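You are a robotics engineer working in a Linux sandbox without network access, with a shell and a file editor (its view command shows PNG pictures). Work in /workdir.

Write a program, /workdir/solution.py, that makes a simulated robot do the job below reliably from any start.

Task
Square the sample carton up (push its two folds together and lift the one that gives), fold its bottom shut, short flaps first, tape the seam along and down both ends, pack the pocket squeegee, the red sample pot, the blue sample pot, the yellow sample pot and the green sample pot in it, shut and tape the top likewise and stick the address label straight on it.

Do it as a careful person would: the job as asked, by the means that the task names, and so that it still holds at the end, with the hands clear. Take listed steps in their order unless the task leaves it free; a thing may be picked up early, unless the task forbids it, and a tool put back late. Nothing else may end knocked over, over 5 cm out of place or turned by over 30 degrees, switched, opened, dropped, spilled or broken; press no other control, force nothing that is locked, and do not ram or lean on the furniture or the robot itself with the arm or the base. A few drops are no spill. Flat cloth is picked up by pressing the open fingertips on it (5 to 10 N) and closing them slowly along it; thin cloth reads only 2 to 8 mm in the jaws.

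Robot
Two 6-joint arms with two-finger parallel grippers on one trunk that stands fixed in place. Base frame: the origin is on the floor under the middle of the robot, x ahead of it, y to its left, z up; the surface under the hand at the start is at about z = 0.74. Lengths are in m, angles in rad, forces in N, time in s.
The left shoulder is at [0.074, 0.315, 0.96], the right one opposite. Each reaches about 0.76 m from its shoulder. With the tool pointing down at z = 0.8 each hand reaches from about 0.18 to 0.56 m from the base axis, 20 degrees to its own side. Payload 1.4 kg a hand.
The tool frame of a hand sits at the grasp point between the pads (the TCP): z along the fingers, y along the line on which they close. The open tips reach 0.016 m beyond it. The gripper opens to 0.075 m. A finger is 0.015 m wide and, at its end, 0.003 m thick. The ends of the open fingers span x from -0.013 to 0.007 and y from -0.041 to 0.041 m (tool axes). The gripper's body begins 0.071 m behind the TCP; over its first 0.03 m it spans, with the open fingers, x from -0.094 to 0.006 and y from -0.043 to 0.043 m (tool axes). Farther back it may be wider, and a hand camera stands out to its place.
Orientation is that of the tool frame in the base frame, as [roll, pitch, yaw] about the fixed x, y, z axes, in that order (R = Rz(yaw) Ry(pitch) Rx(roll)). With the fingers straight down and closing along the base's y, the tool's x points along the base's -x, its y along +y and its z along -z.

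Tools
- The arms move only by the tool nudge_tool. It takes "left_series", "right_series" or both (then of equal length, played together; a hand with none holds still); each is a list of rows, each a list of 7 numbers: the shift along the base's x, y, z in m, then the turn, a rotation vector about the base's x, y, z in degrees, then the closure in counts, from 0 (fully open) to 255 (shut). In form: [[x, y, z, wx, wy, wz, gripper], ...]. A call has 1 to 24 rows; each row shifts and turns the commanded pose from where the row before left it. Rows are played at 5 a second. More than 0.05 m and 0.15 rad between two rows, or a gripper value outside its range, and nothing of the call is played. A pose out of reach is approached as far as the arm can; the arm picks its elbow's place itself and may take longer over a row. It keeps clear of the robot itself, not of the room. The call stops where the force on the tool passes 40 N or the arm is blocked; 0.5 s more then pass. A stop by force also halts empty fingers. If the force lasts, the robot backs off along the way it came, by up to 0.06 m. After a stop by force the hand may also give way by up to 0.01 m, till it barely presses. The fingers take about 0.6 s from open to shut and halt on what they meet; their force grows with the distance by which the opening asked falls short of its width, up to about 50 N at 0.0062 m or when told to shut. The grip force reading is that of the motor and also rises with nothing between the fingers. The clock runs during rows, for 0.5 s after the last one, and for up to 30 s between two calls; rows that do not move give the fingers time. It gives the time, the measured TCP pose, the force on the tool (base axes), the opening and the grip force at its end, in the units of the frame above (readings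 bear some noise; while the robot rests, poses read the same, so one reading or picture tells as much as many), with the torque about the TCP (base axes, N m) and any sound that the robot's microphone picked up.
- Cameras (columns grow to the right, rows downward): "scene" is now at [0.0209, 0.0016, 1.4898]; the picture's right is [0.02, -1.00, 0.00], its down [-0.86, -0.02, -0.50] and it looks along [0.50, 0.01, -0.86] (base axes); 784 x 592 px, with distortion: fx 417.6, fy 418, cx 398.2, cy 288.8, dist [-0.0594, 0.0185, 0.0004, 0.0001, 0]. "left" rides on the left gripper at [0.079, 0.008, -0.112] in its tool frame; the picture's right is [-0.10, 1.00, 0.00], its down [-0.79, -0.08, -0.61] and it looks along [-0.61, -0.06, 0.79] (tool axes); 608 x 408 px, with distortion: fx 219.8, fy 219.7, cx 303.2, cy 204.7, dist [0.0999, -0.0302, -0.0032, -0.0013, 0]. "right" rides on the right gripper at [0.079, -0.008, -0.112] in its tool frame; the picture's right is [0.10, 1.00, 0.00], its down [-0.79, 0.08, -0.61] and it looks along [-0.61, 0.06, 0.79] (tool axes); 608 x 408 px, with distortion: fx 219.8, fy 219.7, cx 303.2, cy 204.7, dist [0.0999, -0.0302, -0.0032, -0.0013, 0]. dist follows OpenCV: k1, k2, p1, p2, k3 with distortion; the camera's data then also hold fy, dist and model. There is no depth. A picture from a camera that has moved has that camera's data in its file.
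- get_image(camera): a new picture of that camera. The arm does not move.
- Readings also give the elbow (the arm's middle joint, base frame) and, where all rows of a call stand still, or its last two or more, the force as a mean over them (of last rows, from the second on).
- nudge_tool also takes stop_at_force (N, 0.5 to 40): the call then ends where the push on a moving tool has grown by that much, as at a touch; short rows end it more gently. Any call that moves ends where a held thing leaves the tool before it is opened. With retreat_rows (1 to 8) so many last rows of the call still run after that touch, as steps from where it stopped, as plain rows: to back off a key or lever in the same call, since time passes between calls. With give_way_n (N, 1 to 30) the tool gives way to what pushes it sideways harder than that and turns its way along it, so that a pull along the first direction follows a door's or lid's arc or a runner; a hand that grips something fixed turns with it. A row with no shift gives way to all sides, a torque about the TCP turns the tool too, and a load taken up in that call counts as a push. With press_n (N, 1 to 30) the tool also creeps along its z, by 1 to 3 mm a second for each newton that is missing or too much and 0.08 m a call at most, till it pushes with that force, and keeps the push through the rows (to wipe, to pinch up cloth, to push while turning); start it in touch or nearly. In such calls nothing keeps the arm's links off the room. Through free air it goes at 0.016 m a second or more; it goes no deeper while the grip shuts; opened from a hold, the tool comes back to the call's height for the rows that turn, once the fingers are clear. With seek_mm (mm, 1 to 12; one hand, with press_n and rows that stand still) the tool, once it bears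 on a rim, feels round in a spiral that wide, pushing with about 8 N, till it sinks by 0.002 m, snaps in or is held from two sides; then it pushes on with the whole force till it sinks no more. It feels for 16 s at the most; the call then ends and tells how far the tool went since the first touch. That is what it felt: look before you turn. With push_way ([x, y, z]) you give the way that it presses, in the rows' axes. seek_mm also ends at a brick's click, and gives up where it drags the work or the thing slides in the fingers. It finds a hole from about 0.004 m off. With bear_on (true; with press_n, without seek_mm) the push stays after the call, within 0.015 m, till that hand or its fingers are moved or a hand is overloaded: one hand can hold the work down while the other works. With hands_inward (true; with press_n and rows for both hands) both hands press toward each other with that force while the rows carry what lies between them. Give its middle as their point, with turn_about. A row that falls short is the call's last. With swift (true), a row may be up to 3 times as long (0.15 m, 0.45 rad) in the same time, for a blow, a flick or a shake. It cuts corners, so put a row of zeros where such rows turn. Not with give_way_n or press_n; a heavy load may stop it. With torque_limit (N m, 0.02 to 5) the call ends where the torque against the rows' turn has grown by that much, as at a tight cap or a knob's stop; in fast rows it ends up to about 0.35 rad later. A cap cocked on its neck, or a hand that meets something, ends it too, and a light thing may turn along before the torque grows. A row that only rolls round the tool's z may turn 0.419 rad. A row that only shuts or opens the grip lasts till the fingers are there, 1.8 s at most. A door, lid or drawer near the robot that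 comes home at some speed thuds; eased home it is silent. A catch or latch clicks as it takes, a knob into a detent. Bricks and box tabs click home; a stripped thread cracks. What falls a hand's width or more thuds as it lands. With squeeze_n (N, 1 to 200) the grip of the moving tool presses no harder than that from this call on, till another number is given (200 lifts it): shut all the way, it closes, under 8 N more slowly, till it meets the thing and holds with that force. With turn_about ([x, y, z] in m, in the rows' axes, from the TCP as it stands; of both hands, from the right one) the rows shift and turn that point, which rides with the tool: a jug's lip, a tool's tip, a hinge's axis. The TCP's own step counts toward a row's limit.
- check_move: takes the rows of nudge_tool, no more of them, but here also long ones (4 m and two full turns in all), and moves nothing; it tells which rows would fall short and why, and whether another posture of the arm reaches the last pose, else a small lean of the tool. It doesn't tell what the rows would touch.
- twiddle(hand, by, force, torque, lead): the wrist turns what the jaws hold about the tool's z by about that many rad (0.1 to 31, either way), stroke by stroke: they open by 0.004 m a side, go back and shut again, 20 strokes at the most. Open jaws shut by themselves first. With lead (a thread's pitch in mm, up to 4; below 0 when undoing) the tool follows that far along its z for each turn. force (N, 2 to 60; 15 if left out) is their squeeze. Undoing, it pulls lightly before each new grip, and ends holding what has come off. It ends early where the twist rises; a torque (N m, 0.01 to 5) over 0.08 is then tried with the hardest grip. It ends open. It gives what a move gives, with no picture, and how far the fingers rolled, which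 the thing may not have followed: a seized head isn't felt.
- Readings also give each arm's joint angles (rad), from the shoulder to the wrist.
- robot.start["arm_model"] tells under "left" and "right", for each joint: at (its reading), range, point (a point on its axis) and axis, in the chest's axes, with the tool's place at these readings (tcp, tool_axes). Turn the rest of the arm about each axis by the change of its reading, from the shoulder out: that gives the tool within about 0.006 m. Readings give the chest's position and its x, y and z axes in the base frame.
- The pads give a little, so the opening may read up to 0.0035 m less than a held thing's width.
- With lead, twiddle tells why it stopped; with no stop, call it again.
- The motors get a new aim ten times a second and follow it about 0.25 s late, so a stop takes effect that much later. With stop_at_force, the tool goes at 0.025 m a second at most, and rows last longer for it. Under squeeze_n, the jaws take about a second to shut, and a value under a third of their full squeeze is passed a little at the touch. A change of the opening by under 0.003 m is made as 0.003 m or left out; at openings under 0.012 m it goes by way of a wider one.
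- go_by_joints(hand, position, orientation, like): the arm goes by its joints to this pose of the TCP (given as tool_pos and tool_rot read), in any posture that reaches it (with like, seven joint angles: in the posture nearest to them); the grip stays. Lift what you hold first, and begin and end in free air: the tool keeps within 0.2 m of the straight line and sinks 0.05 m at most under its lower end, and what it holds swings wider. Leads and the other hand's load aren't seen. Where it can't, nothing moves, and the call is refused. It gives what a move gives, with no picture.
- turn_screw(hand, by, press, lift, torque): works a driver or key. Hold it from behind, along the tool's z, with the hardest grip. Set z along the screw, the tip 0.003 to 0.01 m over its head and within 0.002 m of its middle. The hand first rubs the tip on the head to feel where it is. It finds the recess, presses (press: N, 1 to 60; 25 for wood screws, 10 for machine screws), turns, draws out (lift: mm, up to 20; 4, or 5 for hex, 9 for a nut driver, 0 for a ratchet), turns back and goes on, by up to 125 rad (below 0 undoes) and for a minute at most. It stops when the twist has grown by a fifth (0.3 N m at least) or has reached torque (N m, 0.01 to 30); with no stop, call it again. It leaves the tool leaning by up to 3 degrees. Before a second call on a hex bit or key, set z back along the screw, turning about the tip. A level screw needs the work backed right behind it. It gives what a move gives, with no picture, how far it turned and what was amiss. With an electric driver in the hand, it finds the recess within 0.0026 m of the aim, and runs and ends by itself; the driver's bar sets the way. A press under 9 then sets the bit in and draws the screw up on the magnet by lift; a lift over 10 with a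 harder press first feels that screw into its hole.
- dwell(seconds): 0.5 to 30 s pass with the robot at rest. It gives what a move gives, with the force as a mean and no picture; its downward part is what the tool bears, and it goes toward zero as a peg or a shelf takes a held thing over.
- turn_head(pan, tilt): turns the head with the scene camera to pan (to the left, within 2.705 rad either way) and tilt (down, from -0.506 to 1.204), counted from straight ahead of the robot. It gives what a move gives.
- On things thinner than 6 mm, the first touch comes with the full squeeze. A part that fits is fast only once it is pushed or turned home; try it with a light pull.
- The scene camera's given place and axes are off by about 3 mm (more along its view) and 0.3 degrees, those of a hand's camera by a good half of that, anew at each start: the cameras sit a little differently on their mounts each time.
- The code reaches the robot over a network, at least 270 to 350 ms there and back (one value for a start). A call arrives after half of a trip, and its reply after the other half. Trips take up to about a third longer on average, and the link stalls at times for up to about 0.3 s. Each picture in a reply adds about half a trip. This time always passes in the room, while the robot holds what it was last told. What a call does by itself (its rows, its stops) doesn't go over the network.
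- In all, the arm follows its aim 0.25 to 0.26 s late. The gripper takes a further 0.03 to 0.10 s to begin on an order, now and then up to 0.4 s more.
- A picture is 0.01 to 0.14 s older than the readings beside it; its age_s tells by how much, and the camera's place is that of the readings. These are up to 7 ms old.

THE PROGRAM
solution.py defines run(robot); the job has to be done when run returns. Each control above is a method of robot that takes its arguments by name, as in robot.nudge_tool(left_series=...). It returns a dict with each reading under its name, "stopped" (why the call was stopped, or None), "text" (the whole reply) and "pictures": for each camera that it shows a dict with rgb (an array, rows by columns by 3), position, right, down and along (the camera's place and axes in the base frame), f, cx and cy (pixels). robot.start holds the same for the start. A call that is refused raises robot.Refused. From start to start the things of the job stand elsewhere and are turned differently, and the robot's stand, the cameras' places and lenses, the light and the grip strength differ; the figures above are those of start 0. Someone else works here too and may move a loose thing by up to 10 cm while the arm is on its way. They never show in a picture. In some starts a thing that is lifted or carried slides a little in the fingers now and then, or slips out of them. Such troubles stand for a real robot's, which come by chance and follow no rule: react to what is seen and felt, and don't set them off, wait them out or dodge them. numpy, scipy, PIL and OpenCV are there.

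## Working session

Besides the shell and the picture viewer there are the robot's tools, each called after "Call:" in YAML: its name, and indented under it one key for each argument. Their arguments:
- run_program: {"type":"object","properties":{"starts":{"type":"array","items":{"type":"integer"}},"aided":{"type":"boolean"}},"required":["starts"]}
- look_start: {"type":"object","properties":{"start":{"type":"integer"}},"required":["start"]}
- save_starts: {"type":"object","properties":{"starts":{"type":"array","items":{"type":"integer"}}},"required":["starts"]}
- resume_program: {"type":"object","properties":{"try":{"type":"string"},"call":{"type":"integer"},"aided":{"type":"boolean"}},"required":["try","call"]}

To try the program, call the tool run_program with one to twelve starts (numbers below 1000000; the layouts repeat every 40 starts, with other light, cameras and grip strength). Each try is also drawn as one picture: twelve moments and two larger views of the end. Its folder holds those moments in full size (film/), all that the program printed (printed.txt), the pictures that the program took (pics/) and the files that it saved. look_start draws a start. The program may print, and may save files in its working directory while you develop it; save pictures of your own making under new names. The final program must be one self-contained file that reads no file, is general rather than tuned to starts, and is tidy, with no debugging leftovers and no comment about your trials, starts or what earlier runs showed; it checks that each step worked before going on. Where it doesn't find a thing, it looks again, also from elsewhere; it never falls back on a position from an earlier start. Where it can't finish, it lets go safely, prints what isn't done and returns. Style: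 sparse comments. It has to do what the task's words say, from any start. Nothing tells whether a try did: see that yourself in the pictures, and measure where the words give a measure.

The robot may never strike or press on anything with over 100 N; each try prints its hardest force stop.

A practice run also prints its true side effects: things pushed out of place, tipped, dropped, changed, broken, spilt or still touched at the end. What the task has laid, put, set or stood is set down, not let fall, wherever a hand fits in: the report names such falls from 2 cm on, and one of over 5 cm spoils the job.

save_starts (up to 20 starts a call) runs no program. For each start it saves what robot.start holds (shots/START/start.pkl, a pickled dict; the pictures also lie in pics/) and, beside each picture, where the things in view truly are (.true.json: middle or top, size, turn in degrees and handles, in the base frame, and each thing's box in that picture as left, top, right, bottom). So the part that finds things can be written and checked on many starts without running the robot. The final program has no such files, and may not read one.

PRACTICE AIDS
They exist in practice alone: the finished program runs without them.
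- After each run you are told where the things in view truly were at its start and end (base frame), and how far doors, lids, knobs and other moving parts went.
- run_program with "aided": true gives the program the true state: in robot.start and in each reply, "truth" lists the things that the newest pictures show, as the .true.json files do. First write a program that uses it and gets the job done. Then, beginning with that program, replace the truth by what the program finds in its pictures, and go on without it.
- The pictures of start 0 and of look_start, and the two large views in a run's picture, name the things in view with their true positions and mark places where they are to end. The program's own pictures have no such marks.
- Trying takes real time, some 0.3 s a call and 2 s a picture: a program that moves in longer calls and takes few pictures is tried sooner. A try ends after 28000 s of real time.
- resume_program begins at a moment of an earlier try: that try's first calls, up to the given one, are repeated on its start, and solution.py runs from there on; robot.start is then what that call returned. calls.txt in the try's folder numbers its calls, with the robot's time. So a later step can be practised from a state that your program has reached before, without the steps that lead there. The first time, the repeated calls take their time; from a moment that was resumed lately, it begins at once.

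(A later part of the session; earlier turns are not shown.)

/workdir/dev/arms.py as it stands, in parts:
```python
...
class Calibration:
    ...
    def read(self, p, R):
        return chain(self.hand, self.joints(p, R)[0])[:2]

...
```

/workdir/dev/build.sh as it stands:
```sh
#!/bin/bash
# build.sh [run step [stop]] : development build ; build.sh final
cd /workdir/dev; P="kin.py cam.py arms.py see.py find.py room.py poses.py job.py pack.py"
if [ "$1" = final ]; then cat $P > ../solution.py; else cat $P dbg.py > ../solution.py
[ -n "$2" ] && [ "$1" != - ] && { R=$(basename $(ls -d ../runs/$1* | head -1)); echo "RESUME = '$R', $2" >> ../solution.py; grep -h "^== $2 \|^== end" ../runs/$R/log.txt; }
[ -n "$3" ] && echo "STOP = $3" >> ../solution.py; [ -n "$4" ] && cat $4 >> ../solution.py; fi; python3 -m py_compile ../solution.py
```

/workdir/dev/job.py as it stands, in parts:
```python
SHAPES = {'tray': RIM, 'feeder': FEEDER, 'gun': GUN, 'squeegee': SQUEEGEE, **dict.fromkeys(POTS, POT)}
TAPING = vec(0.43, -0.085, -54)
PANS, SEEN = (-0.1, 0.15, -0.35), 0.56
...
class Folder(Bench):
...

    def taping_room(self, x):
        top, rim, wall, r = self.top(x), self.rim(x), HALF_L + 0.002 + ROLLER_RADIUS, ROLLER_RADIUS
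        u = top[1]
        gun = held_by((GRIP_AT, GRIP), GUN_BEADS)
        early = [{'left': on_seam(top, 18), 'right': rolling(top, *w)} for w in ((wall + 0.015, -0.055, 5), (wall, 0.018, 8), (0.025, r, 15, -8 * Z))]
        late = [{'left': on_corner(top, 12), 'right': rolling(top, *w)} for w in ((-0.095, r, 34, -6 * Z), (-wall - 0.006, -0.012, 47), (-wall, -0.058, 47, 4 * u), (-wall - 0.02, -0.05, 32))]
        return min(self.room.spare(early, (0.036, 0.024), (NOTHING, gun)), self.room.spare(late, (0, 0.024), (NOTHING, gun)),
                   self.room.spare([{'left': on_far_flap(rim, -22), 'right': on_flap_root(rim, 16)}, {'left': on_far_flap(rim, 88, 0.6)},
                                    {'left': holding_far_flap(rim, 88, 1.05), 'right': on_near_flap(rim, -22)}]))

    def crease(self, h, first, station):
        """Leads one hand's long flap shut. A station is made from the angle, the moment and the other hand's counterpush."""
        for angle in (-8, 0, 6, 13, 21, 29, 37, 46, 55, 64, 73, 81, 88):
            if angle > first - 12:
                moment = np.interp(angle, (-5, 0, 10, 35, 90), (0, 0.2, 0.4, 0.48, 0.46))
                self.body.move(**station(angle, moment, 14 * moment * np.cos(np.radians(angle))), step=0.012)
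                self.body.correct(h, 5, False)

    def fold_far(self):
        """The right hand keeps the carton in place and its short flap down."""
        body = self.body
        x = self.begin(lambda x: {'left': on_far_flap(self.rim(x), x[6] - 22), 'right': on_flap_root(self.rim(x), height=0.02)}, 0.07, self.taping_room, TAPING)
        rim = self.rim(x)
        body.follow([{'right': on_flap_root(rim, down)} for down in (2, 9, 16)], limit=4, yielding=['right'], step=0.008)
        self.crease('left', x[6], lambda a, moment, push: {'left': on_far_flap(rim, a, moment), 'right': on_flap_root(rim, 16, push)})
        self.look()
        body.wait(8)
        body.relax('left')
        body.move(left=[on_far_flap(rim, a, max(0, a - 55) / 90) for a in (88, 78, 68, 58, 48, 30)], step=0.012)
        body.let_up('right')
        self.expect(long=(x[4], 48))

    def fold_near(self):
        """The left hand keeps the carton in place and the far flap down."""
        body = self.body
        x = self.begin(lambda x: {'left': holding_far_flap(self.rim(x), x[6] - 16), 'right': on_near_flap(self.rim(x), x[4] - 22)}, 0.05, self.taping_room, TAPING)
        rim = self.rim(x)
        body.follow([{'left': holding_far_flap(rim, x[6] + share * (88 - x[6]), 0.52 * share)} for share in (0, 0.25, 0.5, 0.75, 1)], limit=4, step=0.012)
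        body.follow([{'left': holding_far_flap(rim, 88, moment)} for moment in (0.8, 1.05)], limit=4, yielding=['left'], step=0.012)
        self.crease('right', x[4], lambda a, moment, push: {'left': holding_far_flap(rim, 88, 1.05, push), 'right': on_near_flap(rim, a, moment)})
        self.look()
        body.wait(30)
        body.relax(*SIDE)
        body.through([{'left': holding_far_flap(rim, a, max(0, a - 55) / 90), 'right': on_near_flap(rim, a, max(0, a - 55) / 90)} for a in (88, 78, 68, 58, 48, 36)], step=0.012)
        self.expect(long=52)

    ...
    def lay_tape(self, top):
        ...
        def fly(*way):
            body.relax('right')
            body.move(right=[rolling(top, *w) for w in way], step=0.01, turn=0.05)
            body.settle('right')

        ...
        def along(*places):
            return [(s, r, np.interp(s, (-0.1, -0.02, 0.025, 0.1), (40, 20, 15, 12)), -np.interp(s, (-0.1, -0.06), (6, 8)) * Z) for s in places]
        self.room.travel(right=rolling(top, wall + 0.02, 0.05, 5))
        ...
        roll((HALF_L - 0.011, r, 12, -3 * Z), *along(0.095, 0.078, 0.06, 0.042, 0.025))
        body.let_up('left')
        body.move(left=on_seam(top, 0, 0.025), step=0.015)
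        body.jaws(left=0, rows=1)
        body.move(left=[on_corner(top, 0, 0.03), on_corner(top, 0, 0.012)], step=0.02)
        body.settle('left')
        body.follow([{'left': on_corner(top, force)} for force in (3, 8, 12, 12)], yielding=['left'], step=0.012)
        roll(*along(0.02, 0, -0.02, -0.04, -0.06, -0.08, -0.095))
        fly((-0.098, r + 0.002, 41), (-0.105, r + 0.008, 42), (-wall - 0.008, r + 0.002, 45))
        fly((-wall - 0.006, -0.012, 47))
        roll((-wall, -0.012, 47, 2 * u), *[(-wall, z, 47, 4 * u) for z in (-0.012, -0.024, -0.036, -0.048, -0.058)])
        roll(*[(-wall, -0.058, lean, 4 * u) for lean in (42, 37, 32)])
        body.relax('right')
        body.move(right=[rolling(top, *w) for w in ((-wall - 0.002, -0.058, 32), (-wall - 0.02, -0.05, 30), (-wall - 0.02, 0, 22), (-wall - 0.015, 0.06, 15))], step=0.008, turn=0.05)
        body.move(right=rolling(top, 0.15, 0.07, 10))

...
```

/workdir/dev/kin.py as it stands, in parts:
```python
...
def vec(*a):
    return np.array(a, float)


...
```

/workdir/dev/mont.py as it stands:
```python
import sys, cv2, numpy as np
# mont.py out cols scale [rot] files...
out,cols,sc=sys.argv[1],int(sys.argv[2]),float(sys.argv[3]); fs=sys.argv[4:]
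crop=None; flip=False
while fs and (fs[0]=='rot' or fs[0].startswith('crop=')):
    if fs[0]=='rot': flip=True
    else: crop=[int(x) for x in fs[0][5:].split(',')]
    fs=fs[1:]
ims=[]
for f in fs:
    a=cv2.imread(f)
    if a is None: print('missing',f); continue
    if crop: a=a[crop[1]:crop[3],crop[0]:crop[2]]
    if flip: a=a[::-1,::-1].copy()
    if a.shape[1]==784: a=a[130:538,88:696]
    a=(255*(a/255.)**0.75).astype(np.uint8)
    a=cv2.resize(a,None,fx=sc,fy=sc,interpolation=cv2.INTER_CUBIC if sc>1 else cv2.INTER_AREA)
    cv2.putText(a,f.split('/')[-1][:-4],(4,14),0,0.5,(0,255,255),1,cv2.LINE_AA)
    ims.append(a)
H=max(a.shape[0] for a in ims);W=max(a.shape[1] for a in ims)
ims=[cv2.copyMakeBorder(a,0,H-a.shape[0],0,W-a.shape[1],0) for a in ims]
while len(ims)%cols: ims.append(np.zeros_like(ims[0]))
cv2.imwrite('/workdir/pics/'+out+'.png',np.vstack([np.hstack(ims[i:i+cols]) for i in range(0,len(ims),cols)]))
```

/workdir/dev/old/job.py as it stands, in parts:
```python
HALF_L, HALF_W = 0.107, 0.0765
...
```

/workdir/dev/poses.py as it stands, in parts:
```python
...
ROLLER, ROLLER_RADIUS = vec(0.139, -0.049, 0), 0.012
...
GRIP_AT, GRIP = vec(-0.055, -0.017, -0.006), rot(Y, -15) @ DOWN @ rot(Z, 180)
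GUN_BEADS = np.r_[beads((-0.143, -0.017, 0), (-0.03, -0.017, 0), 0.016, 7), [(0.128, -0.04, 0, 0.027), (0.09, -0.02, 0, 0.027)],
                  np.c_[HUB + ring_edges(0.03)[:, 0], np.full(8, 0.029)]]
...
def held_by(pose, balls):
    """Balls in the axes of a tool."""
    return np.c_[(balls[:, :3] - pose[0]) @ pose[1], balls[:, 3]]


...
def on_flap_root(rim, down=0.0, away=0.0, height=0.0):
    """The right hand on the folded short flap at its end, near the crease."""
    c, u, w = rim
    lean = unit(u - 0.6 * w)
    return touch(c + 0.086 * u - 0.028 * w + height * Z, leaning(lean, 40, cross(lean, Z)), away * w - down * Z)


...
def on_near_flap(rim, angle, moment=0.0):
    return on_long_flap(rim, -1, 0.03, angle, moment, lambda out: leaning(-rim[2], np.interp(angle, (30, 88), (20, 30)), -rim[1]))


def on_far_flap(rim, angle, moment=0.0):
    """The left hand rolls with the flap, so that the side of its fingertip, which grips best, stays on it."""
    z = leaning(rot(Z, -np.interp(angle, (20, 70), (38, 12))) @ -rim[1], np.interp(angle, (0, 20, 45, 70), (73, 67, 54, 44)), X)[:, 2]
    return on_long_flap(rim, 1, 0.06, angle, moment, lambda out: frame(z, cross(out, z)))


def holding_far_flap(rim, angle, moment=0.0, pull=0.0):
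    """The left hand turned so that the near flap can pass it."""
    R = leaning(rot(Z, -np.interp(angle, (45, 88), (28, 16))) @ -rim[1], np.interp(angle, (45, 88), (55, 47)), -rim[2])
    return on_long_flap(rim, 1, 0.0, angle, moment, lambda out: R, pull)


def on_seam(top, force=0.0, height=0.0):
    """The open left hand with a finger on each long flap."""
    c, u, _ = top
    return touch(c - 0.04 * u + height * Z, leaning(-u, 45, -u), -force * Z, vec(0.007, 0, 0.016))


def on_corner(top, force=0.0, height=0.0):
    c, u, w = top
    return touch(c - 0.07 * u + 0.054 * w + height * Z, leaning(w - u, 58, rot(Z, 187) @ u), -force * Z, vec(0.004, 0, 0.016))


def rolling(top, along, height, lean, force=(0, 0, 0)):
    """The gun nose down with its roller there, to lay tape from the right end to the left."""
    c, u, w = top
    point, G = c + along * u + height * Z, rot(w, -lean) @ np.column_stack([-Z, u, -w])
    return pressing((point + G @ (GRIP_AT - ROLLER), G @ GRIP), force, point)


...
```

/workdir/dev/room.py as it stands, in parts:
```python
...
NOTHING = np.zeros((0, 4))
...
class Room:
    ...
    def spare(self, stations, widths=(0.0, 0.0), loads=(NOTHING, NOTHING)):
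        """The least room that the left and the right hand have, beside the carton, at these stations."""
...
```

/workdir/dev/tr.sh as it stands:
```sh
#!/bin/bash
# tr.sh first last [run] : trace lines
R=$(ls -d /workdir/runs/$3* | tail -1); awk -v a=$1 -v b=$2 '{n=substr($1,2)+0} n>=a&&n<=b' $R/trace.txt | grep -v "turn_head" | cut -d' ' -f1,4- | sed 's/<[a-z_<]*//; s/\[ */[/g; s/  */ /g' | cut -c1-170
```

```bash
cd /workdir/dev; python3 - <<'E'
s=open('job.py').read()
a=s.index("    def taping_room(self, x):"); b=s.index("    def crease(")
s=s[:a]+'''    def taping_room(self, x):
        top, wall, r = self.top(x), HALF_L + 0.002 + ROLLER_RADIUS, ROLLER_RADIUS
        u, loads = top[1], (NOTHING, held_by((GRIP_AT, GRIP), GUN_BEADS))
        early = (wall + 0.015, -0.055, 5), (wall, 0.018, 8), (0.025, r, 15, -8 * Z)
        late = (-wall - 0.008, r + 0.002, 40), (-wall - 0.006, -0.012, 47), (-wall, -0.058, 47, 4 * u), (-wall - 0.02, -0.05, 32)
        return min(self.room.spare([{'left': on_seam(top, 18), 'right': rolling(top, *w)} for w in early], (0.036, 0.024), loads),
                   self.room.spare([{'left': on_corner(top, 12), 'right': rolling(top, *w)} for w in late], (0, 0.024), loads))

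    def folding_room(self, x):
        rim = self.rim(x)
        room = self.room.spare([{'left': on_far_flap(rim, -22), 'right': on_flap_root(rim, 16)}, {'left': on_far_flap(rim, 88, 0.6)},
                                {'left': holding_far_flap(rim, 88, 1.05), 'right': on_near_flap(rim, -22)}])
        return min(room, 0.009 + 0.25 * self.taping_room(x))

'''+s[b:]
s=s.replace("0.07, self.taping_room, TAPING)","0.07, self.folding_room, TAPING)").replace("0.05, self.taping_room, TAPING)","0.05, self.folding_room, TAPING)")
s=s.replace("TAPING = vec(0.43, -0.085, -54)","TAPING = vec(0.43, -0.1, -53)")
s=s.replace("(40, 20, 15, 12))","(36, 20, 15, 12))").replace("fly((-0.098, r + 0.002, 41), (-0.105, r + 0.008, 42), (-wall - 0.008, r + 0.002, 45))","fly((-0.098, r + 0.002, 37), (-0.105, r + 0.008, 38), (-wall - 0.008, r + 0.002, 40))")
open('job.py','w').write(s)
E
./build.sh 058 5 8; cat show.sh
```

```text
== 5 tape the bottom call 271 t=645 real 199
#!/bin/bash
# show.sh [cols scale] : log and montage of the newest run
cd /workdir; R=$(ls -d runs/* | tail -1); echo $R; cut -c1-${W:-230} $R/log.txt; tail -5 $R/printed.txt; [ -n "$1" ] && python3 dev/mont.py a $1 $2 $3 $R/v/*.jpg
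```

Call:
resume_program:
  try: "058_start16"
  call: 271
  aided: true

```text
start 16: the program ran to its end; ended at 1021 s after 200 calls; force stops 0; side effects: none; picture: runs/059_start16/film.png
truly, at the start (base frame, m): sample carton middle [0.407, -0.03, 0.742], turned -85.0 degrees; pocket squeegee middle [0.456, 0.258, 0.755], turned 105.0 degrees; sample carton inside top [0.363, -0.034, 0.818], turned -85.0 degrees; red sample pot middle [0.387, 0.2, 0.765], turned 90.0 degrees; blue sample pot middle [0.37, 0.285, 0.765], turned 99.0 degrees; yellow sample pot middle [0.304, 0.183, 0.765], turned 108.0 degrees; green sample pot middle [0.287, 0.268, 0.765], turned 117.0 degrees; address label middle [0.483, -0.394, 0.815], turned -91.0 degrees; sample carton front bottom flap middle [0.319, -0.038, 0.742], turned to 0.0 degrees (shut 90.0, open 0.0); sample carton left bottom flap middle [0.32, -0.007, 0.748], turned to 0.0 degrees (shut 90.0, open 0.0); sample carton back bottom flap middle [0.331, -0.187, 0.751], turned to 0.0 degrees (shut 90.0, open 0.0); goods tray middle [0.379, 0.243, 0.746], turned 102.0 degrees; sample carton left wall middle [0.405, 0.0, 0.748], turned to 2.0 degrees (shut 90.0, open 0.0); sample carton back wall middle [0.419, -0.18, 0.751], turned to 178.0 degrees (shut 90.0, open 0.0); sample carton left top flap middle [0.49, 0.006, 0.748], turned to 0.0 degrees (shut 90.0, open 0.0); sample carton front top flap middle [0.496, -0.023, 0.742], turned to 0.0 degrees (shut 90.0, open 0.0)
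truly, at the end (base frame, m): sample carton middle [0.309, -0.073, 0.866], turned -65.0 degrees; pocket squeegee middle [0.456, 0.258, 0.755], turned 105.0 degrees; sample carton inside top [0.378, -0.04, 0.911], turned -65.0 degrees; red sample pot middle [0.387, 0.2, 0.765], turned 90.0 degrees; blue sample pot middle [0.37, 0.285, 0.765], turned 99.0 degrees; yellow sample pot middle [0.304, 0.183, 0.765], turned 108.0 degrees; green sample pot middle [0.287, 0.268, 0.765], turned 117.0 degrees; address label middle [0.483, -0.394, 0.815], turned -91.0 degrees; red tape gun middle [0.411, -0.553, 0.769], turned 15.0 degrees; label feeder middle [0.509, -0.394, 0.777], turned -91.0 degrees; goods tray middle [0.379, 0.243, 0.746], turned 102.0 degrees; sample carton right wall middle [0.426, -0.139, 0.866], turned to 87.4 degrees (shut 90.0, open 0.0)
truly, parts that move: sample carton front bottom flap turns from 90 (shut) to 0 (open) degrees: 0 at the start, -1.4 to 90.4 on the way, 90.3 at the end; sample carton left bottom flap turns from 90 (shut) to 0 (open) degrees: 0 at the start, 0 to 91.1 on the way, 90.8 at the end; sample carton back bottom flap turns from 90 (shut) to 0 (open) degrees: 0 at the start, -1.3 to 90.4 on the way, 90.3 at the end; sample carton left wall turns from 90 (shut) to 0 (open) degrees: 2 at the start, 2 to 88.9 on the way, 87.4 at the end; sample carton back wall turns from 90 (shut) to 0 (open) degrees: 178 at the start, 91.1 to 178 on the way, 92.5 at the end; sample carton left top flap turns from 90 (shut) to 0 (open) degrees: 0 at the start, 0 to 1.3 on the way, 1.2 at the end; sample carton front top flap turns from 90 (shut) to 0 (open) degrees: 0 at the start, -1.7 to 2.1 on the way, 0.4 at the end; sample carton right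 wall turns from 90 (shut) to 0 (open) degrees: 88.3 at the start, 87.4 to 88.9 on the way, 87.4 at the end
```

```bash
cd /workdir/dev; ./show.sh; ls ../runs | tail -3
```

```text
runs/059_start16
== 5 tape the bottom call 271 t=645 real 153
  #284 see_carton [439 -131 -52.5 88.7 63 88 53 88] 0.79  | T Fb=53 rb=92
  arranged [439 -131 -52.5] need 15 stand 22
  #293 hover gun [405 -555 7.1] err [-2 -0 0.1] [0.96]
  #296 see_carton [440 -131 -52.6 88.7 63 88 53 88] 0.78  | T Fb=53 rb=92
  #310 see_carton [438 -130 -52.6 88.7 90 88 90 88] 0.77  | T bb=90 Fb=90 lb=91 lw=87 rb=92
  #331 nudge_tool ['left hand out of reach, approached as far as the arm can: row 3 (row 3: the arm would meet the other arm; short by 0.004 m and 0.0 rad)']
  #358 nudge_tool ['heard: snap']
  #378 see_carton [447 -131 -49.2 88.7 96 88 64 88] 0.70  | T Fb=90 rb=92 rw=88
  arranged [447 -131 -49.2] need 20 stand 13
  #388 hover gun [410 -558 14.0] err [-3 -1 -0.0] [0.99]
  #391 see_carton [446 -131 -49.0 88.7 96 88 64 88] 0.70  | T Fb=90 rb=92 rw=88
  #404 see_carton [461 -143 -49.4 88.7 90 88 90 88] 0.76  | T [ 459 -143  866] -49.7 bb=90 Fb=90 lb=91 lw=88 rb=92 rw=88
  #422 nudge_tool ['heard: snap']
  #455 nudge_tool ['heard: snap, rip']
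  #457 nudge_tool ['heard: snap']
  #471 see_carton [380 -42 -64.9 88.7 -21 88 67 88] 0.67  | T rw=87
Traceback (most recent call last):
  File "solution.py", line 2336, in run
    step()
    ~~~~^^
  File "solution.py", line 1885, in tape
    raise Trouble('the tape does not hold the flaps')
<run_path>.Trouble: the tape does not hold the flaps

057_start16
058_start16
059_start16
```

View /workdir/runs/059_start16/film.png

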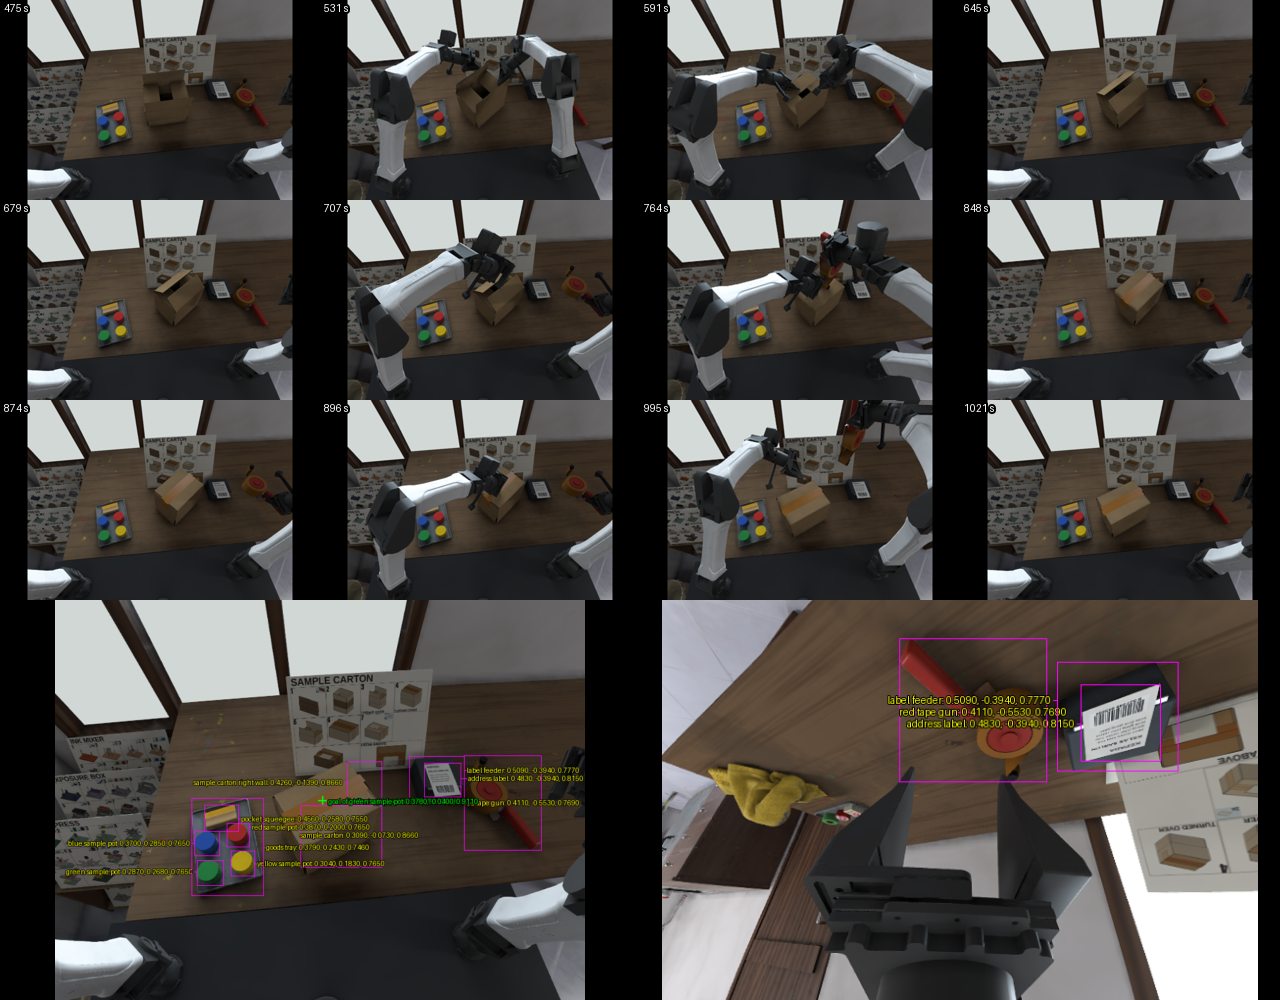

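```bash
cd /workdir/dev; cat ov.py; cat see.py
```

```text
from dv import *
# ov.py run n... : crops round the carton with the expected model
from f2 import draw
ims=[]
for n in sys.argv[2:]:
    v=lv(sys.argv[1],int(n)); r,x=v.things['carton']
    im=draw(v,Carton(r),x,2,130,100) if v.name=='scene' else cv2.resize(v.rgb[::-1,::-1,::-1],(520,349),interpolation=cv2.INTER_AREA)
    cv2.putText(im,n,(3,14),0,0.5,(0,255,255),1); ims.append(im)
sheet('b',ims,min(3,len(ims)))


TABLE = 0.74
PARK = {h: (vec(0.27, 0.52 * SIDE[h], 0.99), rot(Z, 35 * SIDE[h]) @ rot(Y, -25) @ DOWN) for h in SIDE}


def box_corners(lo, hi):
    return np.array([[x, y, z] for x in (lo[0], hi[0]) for y in (lo[1], hi[1]) for z in (lo[2], hi[2])])


def hand_hulls(width):
    """Convex pieces that cover a hand, in tool axes."""
    w = width / 2
    hulls = [box_corners((-0.094, -0.05, -0.11), (0.008, 0.05, -0.069))]
    for s in (-1, 1):
        hulls.append(np.r_[box_corners((-0.013, s * w, 0.016), (0.007, s * (w + 0.004), 0.016)),
                           box_corners((-0.06, s * w, -0.085), (0.008, s * (w + 0.034), -0.06))])
    return hulls


def robot_mask(view, hands=None):
    """Where the robot may stand in front of the table."""
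    mask = np.zeros((view.h, view.w), np.uint8)
    ball = box_corners((-1, -1, -1), (1, 1, 1)) * 0.6
    ball = np.r_[ball, np.eye(3), -np.eye(3)]
    solids = [box_corners((-0.1, -0.42, 0.85), (0.165, 0.42, 0.895))]
    for h, (p, R, width) in view.hands.items():
        if hands is not None and h not in hands:
            continue
        solids += [p + c @ R.T for c in hand_hulls(width)]
        if h != view.name:
            P = chain(h, ik(h, p, R)[0])[2]
            links = [(P[0], P[1], 0.055), (P[1], P[2], 0.055), (P[2], P[3], 0.055), (P[3], P[4], 0.055),
                     (P[4], p + R @ vec(-0.044, 0, -0.1), 0.04),
                     (p + R @ vec(-0.02, 0, -0.13), p + R @ vec(0.085, 0, -0.122), 0.028)]
            solids += [np.r_[a + r * ball, b + r * ball] for a, b, r in links]
    for pts in solids:
        i, j = np.triu_indices(len(pts), 1)
        pts = np.concatenate([pts[i] + t * (pts[j] - pts[i]) for t in np.linspace(0, 1, 7)])
        c = (pts - view.p) @ view.R
        pts = pts[c[:, 2] > 0.45 * np.linalg.norm(c, axis=1)]
        if len(pts) > 2:
            cv2.fillConvexPoly(mask, cv2.convexHull(view.project(pts).astype(np.int32)), 1)
    mask = cv2.dilate(mask, np.ones((7, 7), np.uint8))
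    mask[:3] = mask[-3:] = 1
    mask[:, :3] = mask[:, -3:] = 1
    return mask


def brightness(view):
    return cv2.GaussianBlur(np.log(view.rgb.astype(np.float32).mean(2) + 20), (0, 0), 0.8)


def along_edges(edges, spacing):
    points, tangents = [], []
    for a, b in edges:
        n = max(2, int(np.linalg.norm(b - a) / spacing))
        points += [a + t * (b - a) for t in (np.arange(n) + 0.5) / n]
        tangents += [unit(b - a)] * n
    return np.array(points), np.array(tangents)


def flat_outline():
    """Outline of the flat carton about the middle of its lower long wall, anticlockwise."""
    a, b = 0.1228, 0.1268
    lines = [(-0.1, -a, 0.042, -a), (0.049, -b, 0.25, -b), (0.25, b, 0.049, b), (0.042, a, -0.1, a),
             (0.2513, -b, 0.2513, -0.055), (0.2553, -0.045, 0.2553, 0.045), (0.2513, 0.055, 0.2513, b),
             (-0.1013, a, -0.1013, 0.052), (-0.1053, 0.045, -0.1053, -0.045), (-0.1013, -0.052, -0.1013, -a)]

    def point(u, v):
        return vec(u, v, min(0.013, 0.0075 + (u + 0.105) * 0.035))
    return along_edges([(point(*l[:2]), point(*l[2:])) for l in lines], 0.008)


def on_table(x):
    return vec(x[0], x[1], TABLE), _rz(x[2])


def bright_edges(view, light, mask, points, inward, reach):
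    """For each model point the strongest rise in brightness nearby, across its edge."""
    px = view.project(points)
    t = view.project(points + 0.002 * np.cross(inward, Z)) - px
    normal = np.c_[-t[:, 1], t[:, 0]] / (np.linalg.norm(t, axis=1)[:, None] + 1e-9)
    normal *= np.sign((normal * (view.project(points + 0.002 * inward) - px)).sum(1))[:, None]
    s = np.arange(-reach, reach + 0.1, 0.25)
    line = px[:, None] + normal[:, None] * s[None, :, None]
    where = [line[..., 1], line[..., 0]]
    hidden = map_coordinates(mask, where, order=0, cval=1) > 0
    rise = np.gradient(map_coordinates(light, where, order=1, mode='nearest'), axis=1) * 4 * ~hidden
    k = rise.argmax(1)
    seen = ~hidden[:, len(s) // 2] & ((points - view.p) @ view.R[:, 2] > 0.03)
    return line[np.arange(len(px)), k], normal, seen & (rise.max(1) > 0.03) & (k > 0) & (k < len(s) - 1), seen


def find_flat(view):
    """Place and turn of the flat carton in a picture from the head, and how well it fits (0 to 1)."""
    points, tangents = flat_outline()
    inward = np.cross(Z, tangents)
    light, mask, cell = brightness(view), robot_mask(view), 0.003
    xs, ys = np.arange(-0.05, 0.95, cell), np.arange(-0.7, 0.7, cell)
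    grid = np.stack([*np.meshgrid(xs, ys, indexing='ij'), np.full((len(xs), len(ys)), TABLE + 0.012)], -1)
    top = cv2.GaussianBlur(view.sample(grid, light), (0, 0), 1.0)
    free = view.sample(grid, 1.0 - mask.astype(np.float32)) > 0.99
    gx, gy = [g * free for g in np.gradient(top)]
    i0, i1, j0, j1 = 85, 235, 120, 345
    best = (-1e9,)
    for yaw in np.radians(np.arange(-150, -29, 1.5)):
        R = _rz(yaw)
        score = np.zeros((i1 - i0, j1 - j0), np.float32)
        for (di, dj), n in zip(np.round((points[::2] @ R.T)[:, :2] / cell).astype(int).clip(-85, 95), inward[::2] @ R.T):
            part = np.s_[i0 + di:i1 + di, j0 + dj:j1 + dj]
            score += np.clip(gx[part] * n[0] + gy[part] * n[1], -0.02, 0.06)
        i, j = np.unravel_index(score.argmax(), score.shape)
        best = max(best, (score[i, j], xs[i0 + i], ys[j0 + j], yaw))
    x = np.array(best[1:])
    for reach in (4, 3, 2):
        o, R = on_table(x)
        target, normal, ok, seen = bright_edges(view, light, mask, o + points @ R.T, inward @ R.T, reach)

        def error(x):
            o, R = on_table(x)
            return ((view.project(o + points[ok] @ R.T) - target[ok]) * normal[ok]).sum(1)
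        if ok.sum() < 20:
            return x, 0.0
        x = least_squares(error, x, loss='cauchy', f_scale=0.7).x
    return x, (abs(error(x)) < 1.5).sum() / len(points)


def survey_poses(body, h, flat, count, seed):
    """Varied postures from which the hand's camera sees most of the flat carton."""
    o, R = on_table(flat)
    middle = o + R @ vec(0.075, 0, 0.01)
    rng, found = np.random.default_rng(seed), []
    for _ in range(3000):
        R = rot(Z, -SIDE[h] * rng.uniform(-20, 120)) @ rot(X, rng.uniform(-40, 40)) @ rot(Y, rng.uniform(-40, 25)) @ DOWN
        eye = middle - R @ unit(vec(-0.22, 0, 1)) * rng.uniform(0.29, 0.36)
        p = eye - R @ vec(0.079, 0, -0.112)
        q, margin = body.cal[h].joints(p, R)
        if margin > 0.25 and 0.88 < p[2] < 1.02 and eye[2] > 0.97 and 0.24 < p[0] < middle[0] + 0.04:
            found.append((q, (p, R)))
    chosen = [min(found, key=lambda f: np.linalg.norm(f[0][3:] - vec(1.0, PI / 2, 0)))]
    while len(chosen) < count:
        chosen.append(max(found, key=lambda f: min(np.linalg.norm(f[0] - c[0]) for c in chosen)))
    way = chosen[:1]
    rest = chosen[1:]
    while rest:
        way.append(rest.pop(int(np.argmin([np.linalg.norm(c[0] - way[-1][0]) for c in rest]))))
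    return [pose for _, pose in way]


class Survey:
    """Fits both arms and the head's camera to pictures of the flat carton."""

    def __init__(self, body, view, flat):
        self.body, self.shots = body, []
        self.points, tangents = flat_outline()
        self.inward = np.cross(Z, tangents)
        self.x = np.r_[flat, np.zeros(42)]
        self.sigma = np.r_[1.0, 1.0, 1.0, 0.003, 0.003, 0.005, np.radians([0.25] * 3), Calibration.SIGMA, Calibration.SIGMA]
        self.prior = self.x.copy()
        self.add(view)

    @staticmethod
    def part(h):
        return np.s_[9:27] if h == 'left' else np.s_[27:45]

    def place(self, view, x):
        if view.name == 'scene':
            p, R = view.given
            view.p, view.R = p + R @ x[3:6], R @ expm(x[6:9])
        else:
            view.p, view.R = Calibration(view.name, x[self.part(view.name)]).camera(view.reading, *view.given)

    def error(self, shot, x):
        view, target, normal, ok = shot
        self.place(view, x)
        o, R = on_table(x)
        return ((view.project(o + self.points[ok] @ R.T) - target[ok]) * normal[ok]).sum(1)

    def solve(self, shots, free, scale):
        def full(y):
            x = self.x.copy()
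            x[free] = y
            return x

        def errors(y):
            x = full(y)
            e = np.concatenate([self.error(s, x) for s in shots]) / scale
            return np.r_[0.5 * np.sign(e) * np.sqrt(np.log1p(e * e)), ((x - self.prior) / self.sigma)[free]]
        return full(least_squares(errors, self.x[free], x_scale=self.sigma[free].clip(0, 0.05), max_nfev=12).x)

    def match(self, view, light, mask, x, reach):
        self.place(view, x)
        o, R = on_table(x)
        *found, seen = bright_edges(view, light, mask, o + self.points @ R.T, self.inward @ R.T, reach)
        return (view, *found), seen.sum()

    def add(self, view):
        light, mask = brightness(view), robot_mask(view)
        if view.name == 'scene':
            for reach in (5, 3, 2):
                shot = self.match(view, light, mask, self.x, reach)[0]
                self.x = self.solve(self.shots + [shot], np.s_[:9], 1.0)
            self.shots.append(shot)
            return True
        known = [s for s in self.shots if s[0].name == view.name]
        free, before, best = self.part(view.name), self.x, (0.6, None, None)
        for reaches in ((8, 5, 3, 2), (28, 18, 12, 8, 5, 3, 2), (16, 12, 8, 5, 3, 2)):
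            self.x = before
            for reach in reaches:
                shot, seen = self.match(view, light, mask, self.x, reach)
                self.x = self.solve(known + [shot], free, max(1.0, reach / 4))
            share = (abs(self.error(shot, self.x)) < 1.5).sum() / max(seen, 60)
            if share > best[0]:
                best = share, self.x, shot
            if share > 0.9:
                break
        self.x = before
        if best[1] is None:
            return False
        self.x = best[1]
        self.shots.append(best[2])
        self.apply()
        return True

    def apply(self):
        for h in SIDE:
            self.body.cal[h] = Calibration(h, self.x[self.part(h)].copy())
            self.body.goal[h] = pressing(self.body.cal[h].true(*self.body.sent[h]))
        self.body.head = self.x[3:9].copy()

    def finish(self):
        self.x = self.solve(self.shots, np.s_[:], 1.0)
        self.apply()
        return self.x[:3].copy()


def swing(body, **goals):
    """Moves through free air, evenly in the joints."""
    ways = {}
    for h, goal in goals.items():
        q0, q1 = (body.cal[h].joints(*pose[:2])[0] for pose in (body.aim(h), goal))
        body.trim[h] = np.zeros(6)
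        ways[h] = q0, q1
    n = max(int(np.ceil(np.abs(q1 - q0).max() / 0.095)) for q0, q1 in ways.values()) + 1
    return body.move(**{h: [body.cal[h].true(*chain(h, q0 + (q1 - q0) * (k + 1) / n)[:2]) for k in range(n)]
                        for h, (q0, q1) in ways.items()}, step=0.049, turn=0.148)
```

```bash
cd /workdir/dev; python3 ov.py 059 378 471; ./tr.sh 311 377 059 | cut -c1-190
```

```text
#311 lay_tape t=729 | l [406 -89 928] lag [-5 6 -7] 1d F [-4 4 20] w37 | r [466 -467 1029] lag [-72 -217 -136] 102d F [1 -1 -2] w22 
#312 lay_tape t=732 | l [406 -89 928] lag [-5 6 -7] 1d F [-5 4 20] w37 | r [535 -253 1167] lag [-3 -3 2] 1d F [-1 -1 -3] w22 
#313 lay_tape t=735 | l [406 -89 928] lag [-5 6 -7] 1d F [-3 5 19] w37 | r [530 -249 1061] lag [-3 -5 2] 1d F [2 -1 -2] w22 
#314 lay_tape t=736 | l [406 -89 928] lag [-5 6 -7] 1d F [-4 4 19] w37 | r [533 -242 1060] lag [0 2 1] 0d F [0 1 -3] w22 
#315 lay_tape t=737 | l [406 -89 928] lag [-5 6 -7] 1d F [-4 4 20] w37 | r [533 -243 1060] lag [0 0 1] 0d F [-1 0 -4] w22 
#316 lay_tape t=739 | l [406 -89 928] lag [-5 6 -7] 1d F [-4 4 19] w37 | r [526 -235 1055] lag [0 -1 -4] 1d F [4 -3 -2] w22 
#317 lay_tape t=741 | l [406 -89 928] lag [-5 6 -7] 1d F [-4 5 19] w37 | r [524 -233 1056] lag [-2 2 -3] 1d F [2 -5 -4] w22 
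#318 lay_tape t=742 | l [406 -89 928] lag [-5 6 -7] 1d F [-5 5 19] w37 | r [523 -232 1063] lag [-3 2 -7] 1d F [3 -5 -5] w22 
#319 lay_tape t=744 | l [406 -89 928] lag [-5 6 -7] 1d F [-4 4 19] w37 | r [523 -231 1080] lag [-3 3 -2] 1d F [2 -4 -6] w22 RIP
#320 lay_tape t=745 | l [406 -89 928] lag [-5 6 -7] 1d F [-4 5 21] w37 | r [524 -230 1091] lag [-2 4 -3] 0d F [2 -4 -5] w22 RIP
#321 lay_tape t=746 | l [406 -89 928] lag [-5 6 -7] 1d F [-4 4 19] w37 | r [523 -230 1104] lag [-2 4 0] 0d F [2 -3 -5] w22 RIP
#322 lay_tape t=750 | l [406 -89 928] lag [-5 6 -7] 1d F [-4 5 18] w37 | r [495 -199 1135] lag [-2 -3 2] 1d F [7 -1 0] w22 
#323 lay_tape t=751 | l [406 -89 928] lag [-5 6 -7] 1d F [-4 5 19] w37 | r [496 -197 1134] lag [-1 -1 0] 0d F [2 0 -3] w22 
#324 lay_tape t=753 | l [406 -89 928] lag [-5 6 -7] 1d F [-5 4 18] w37 | r [497 -197 1132] lag [1 -2 4] 1d F [-2 1 0] w22 RIP
#325 lay_tape t=755 | l [406 -89 928] lag [-5 6 -7] 1d F [-4 5 19] w37 | r [496 -193 1130] lag [1 1 2] 1d F [1 0 4] w22 
#326 lay_tape t=756 | l [406 -89 928] lag [-5 6 -7] 1d F [-4 5 20] w37 | r [486 -183 1129] lag [2 -5 2] 1d F [2 -1 5] w22 
#327 lay_tape t=758 | l [406 -89 928] lag [-5 6 -7] 1d F [-4 4 20] w37 | r [471 -165 1129] lag [0 -2 2] 1d F [2 -1 5] w22 RIP
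#328 lay_tape t=760 | l [406 -89 928] lag [-5 6 -7] 1d F [-3 6 19] w37 | r [458 -146 1129] lag [-1 0 2] 0d F [1 -1 5] w22 RIP
#329 lay_tape t=761 | l [406 -89 928] lag [-5 6 -7] 1d F [-4 5 18] w37 | r [446 -130 1129] lag [-1 0 2] 0d F [1 -1 4] w22 RIP
#330 lay_tape t=764 | l [409 -90 935] lag [3 -1 7] 1d F [2 -2 2] w36 | r [445 -130 1129] lag [-1 0 2] 0d F [0 -1 4] w22 
#331 lay_tape t=765 | l [409 -92 953] lag [-1 1 -7] 1d F [0 1 -1] w36 | r [445 -130 1129] lag [-1 0 2] 0d F [1 -1 6] w22 
#332 lay_tape t=766 | l [410 -93 954] lag [0 0 1] 0d F [0 1 -1] w0 | r [445 -130 1129] lag [-1 0 2] 0d F [2 -1 4] w22 
#333 lay_tape t=769 | l [444 -29 948] lag [0 0 8] 0d F [-7 2 0] w0 | r [445 -130 1129] lag [-1 0 2] 0d F [2 -1 5] w22 
#334 lay_tape t=770 | l [445 -30 941] lag [0 0 0] 0d F [1 0 1] w0 | r [445 -130 1129] lag [-1 0 2] 0d F [1 -1 5] w22 
#335 lay_tape t=772 | l [442 -29 928] lag [-2 0 0] 1d F [-2 2 4] w0 | r [445 -130 1129] lag [-1 0 2] 0d F [0 0 5] w22 
#336 lay_tape t=773 | l [443 -28 927] lag [-1 1 -2] 1d F [4 -1 8] w0 | r [445 -130 1129] lag [-1 0 2] 0d F [1 -1 4] w22 
#337 lay_tape t=774 | l [442 -29 926] lag [-2 0 -3] 1d F [5 -1 12] w0 | r [445 -130 1129] lag [-1 0 2] 0d F [0 0 4] w22 
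#338 lay_tape t=775 | l [443 -28 925] lag [-2 1 -4] 1d F [-2 0 12] w0 | r [445 -130 1129] lag [-1 0 2] 0d F [2 -2 5] w22 
#339 lay_tape t=776 | l [442 -28 925] lag [-2 1 -4] 1d F [0 1 12] w0 | r [443 -126 1128] lag [0 -1 2] 0d F [2 0 6] w22 
#340 lay_tape t=778 | l [442 -28 925] lag [-2 1 -4] 1d F [0 1 13] w0 | r [425 -102 1127] lag [-1 1 2] 0d F [1 -1 5] w22 RIP
#341 lay_tape t=780 | l [442 -28 925] lag [-2 1 -4] 1d F [0 0 12] w0 | r [409 -82 1126] lag [0 -1 2] 0d F [2 1 6] w22 RIP
#342 lay_tape t=782 | l [442 -28 925] lag [-2 1 -4] 1d F [0 0 12] w0 | r [386 -55 1122] lag [-3 0 1] 0d F [1 0 6] w22 RIP
#343 lay_tape t=784 | l [442 -28 925] lag [-2 1 -4] 1d F [0 0 13] w0 | r [367 -30 1118] lag [-2 -2 1] 0d F [0 0 6] w22 RIP
#344 lay_tape t=785 | l [442 -28 925] lag [-2 1 -4] 1d F [-2 -1 12] w0 | r [348 -3 1113] lag [-1 0 0] 0d F [0 -1 2] w22 RIP
#345 lay_tape t=787 | l [442 -28 925] lag [-2 1 -4] 1d F [0 0 14] w0 | r [332 18 1109] lag [-2 1 1] 0d F [0 -2 5] w22 RIP
#346 lay_tape t=790 | l [443 -28 925] lag [-2 1 -3] 1d F [1 1 13] w0 | r [301 52 1102] lag [-3 -4 0] 1d F [0 -3 -2] w22 
#347 lay_tape t=791 | l [442 -28 925] lag [-2 1 -3] 1d F [-1 0 12] w0 | r [304 54 1104] lag [-1 -3 2] 1d F [0 -4 -6] w22 
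#348 lay_tape t=792 | l [443 -28 925] lag [-2 1 -3] 1d F [-1 -1 12] w0 | r [303 55 1104] lag [-1 -1 2] 1d F [1 0 -4] w22 
#349 lay_tape t=794 | l [443 -28 925] lag [-2 1 -3] 1d F [0 0 12] w0 | r [290 69 1066] lag [-3 -1 3] 1d F [0 0 -2] w22 
#350 lay_tape t=795 | l [443 -28 925] lag [-2 1 -3] 1d F [-1 0 12] w0 | r [292 69 1061] lag [-1 -1 -2] 1d F [-1 -2 -5] w22 
#351 lay_tape t=796 | l [443 -28 925] lag [-2 1 -3] 1d F [-1 0 11] w0 | r [294 70 1064] lag [1 0 1] 1d F [-2 -4 -6] w22 
#352 lay_tape t=798 | l [443 -28 925] lag [-2 1 -3] 1d F [0 0 12] w0 | r [297 66 1064] lag [0 1 1] 0d F [-1 0 -5] w22 
#353 lay_tape t=799 | l [443 -28 925] lag [-2 1 -4] 0d F [-1 0 11] w0 | r [298 65 1063] lag [1 -1 0] 1d F [-2 5 -3] w22 RIP
#354 lay_tape t=800 | l [443 -28 925] lag [-2 1 -4] 0d F [-1 0 11] w0 | r [298 63 1056] lag [1 -2 5] 1d F [-2 2 -4] w22 RIP
#355 lay_tape t=802 | l [443 -28 925] lag [-2 1 -4] 0d F [-1 0 11] w0 | r [298 63 1040] lag [1 -2 2] 0d F [-3 2 -3] w22 
#356 lay_tape t=803 | l [443 -28 925] lag [-2 1 -4] 0d F [0 1 11] w0 | r [298 63 1028] lag [1 -2 1] 0d F [-2 4 -3] w22 RIP
#357 lay_tape t=804 | l [443 -28 925] lag [-2 1 -4] 0d F [0 0 11] w0 | r [298 64 1015] lag [1 -1 -1] 0d F [-2 3 -1] w22 
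#358 lay_tape t=806 | l [444 -29 925] lag [-1 0 -3] 0d F [0 -1 11] w0 | r [309 52 1022] lag [3 -3 -5] 1d F [-3 4 -7] w22 
#359 lay_tape t=807 | l [444 -29 925] lag [0 0 -3] 0d F [0 0 12] w0 | r [316 38 1036] lag [2 -5 1] 1d F [-3 4 -3] w22 
#360 lay_tape t=809 | l [444 -29 925] lag [0 0 -3] 0d F [-1 0 11] w0 | r [326 27 1050] lag [2 -3 8] 1d F [-2 3 -2] w22 
#361 lay_tape t=812 | l [444 -29 925] lag [0 0 -4] 0d F [-1 0 12] w0 | r [324 25 1090] lag [-25 27 -85] 10d F [-1 0 -8] w22 
#362 lay_tape t=816 | l [444 -29 925] lag [0 0 -4] 0d F [0 0 12] w0 | r [346 -5 1176] lag [-3 -2 1] 0d F [-2 0 -7] w22 
#363 lay_tape t=818 | l [444 -29 925] lag [-1 0 -3] 0d F [0 0 12] w0 | r [531 -248 1190] lag [-2 -5 5] 1d F [-6 1 -10] w22 
#364 tape t=820 | l [443 -29 932] lag [0 0 7] 1d F [-5 1 0] w0 | r [531 -248 1190] lag [-2 -5 5] 1d F [-2 0 -5] w22 
#365 rise t=822 | l [443 -28 997] lag [0 1 1] 1d F [-2 0 -1] w0 | r [531 -248 1190] lag [-2 -5 5] 1d F [-2 1 -6] w22 
#366 return_gun t=826 | l [444 -28 997] lag [0 1 1] 1d F [0 -1 -1] w0 | r [479 -473 1041] lag [118 113 156] 103d F [0 0 -4] w22 
#367 return_gun t=829 | l [443 -28 997] lag [0 1 1] 1d F [0 0 -1] w0 | r [359 -590 889] lag [-2 -5 4] 1d F [-2 5 -5] w22 
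#368 return_gun t=832 | l [444 -28 997] lag [0 1 1] 1d F [0 0 0] w0 | r [359 -589 806] lag [-2 -4 4] 1d F [1 -1 -2] w22 
#369 lay_gun t=833 | l [444 -28 997] lag [0 1 1] 1d F [0 0 -1] w0 | r [359 -589 780] lag [-2 -4 5] 1d F [-1 0 -3] w22 
#370 lay_gun t=834 | l [444 -28 997] lag [0 1 1] 1d F [0 0 0] w0 | r [359 -588 775] lag [-2 -2 0] 1d F [-1 0 -4] w22 
#371 lay_gun t=835 | l [444 -28 997] lag [0 1 1] 1d F [0 0 -1] w0 | r [361 -586 775] lag [0 0 0] 0d F [1 0 -3] w22 
#372 lay_gun t=836 | l [444 -28 997] lag [0 1 1] 1d F [0 1 -1] w0 | r [362 -587 765] lag [1 -2 2] 1d F [-1 0 -2] w22 
#373 lay_gun t=837 | l [443 -28 997] lag [0 1 1] 1d F [0 0 -1] w0 | r [362 -586 763] lag [1 -1 0] 0d F [-1 0 1] w22 
#374 lay_gun t=839 | l [444 -28 997] lag [0 1 1] 1d F [-1 -1 0] w0 | r [360 -584 763] lag [-1 1 0] 1d F [-1 2 0] w60 
#375 rise t=841 | l [443 -28 997] lag [0 1 1] 1d F [-1 -1 -1] w0 | r [360 -586 855] lag [-1 0 2] 0d F [0 0 -2] w60 
#376 park t=844 
#377 park t=848 
```

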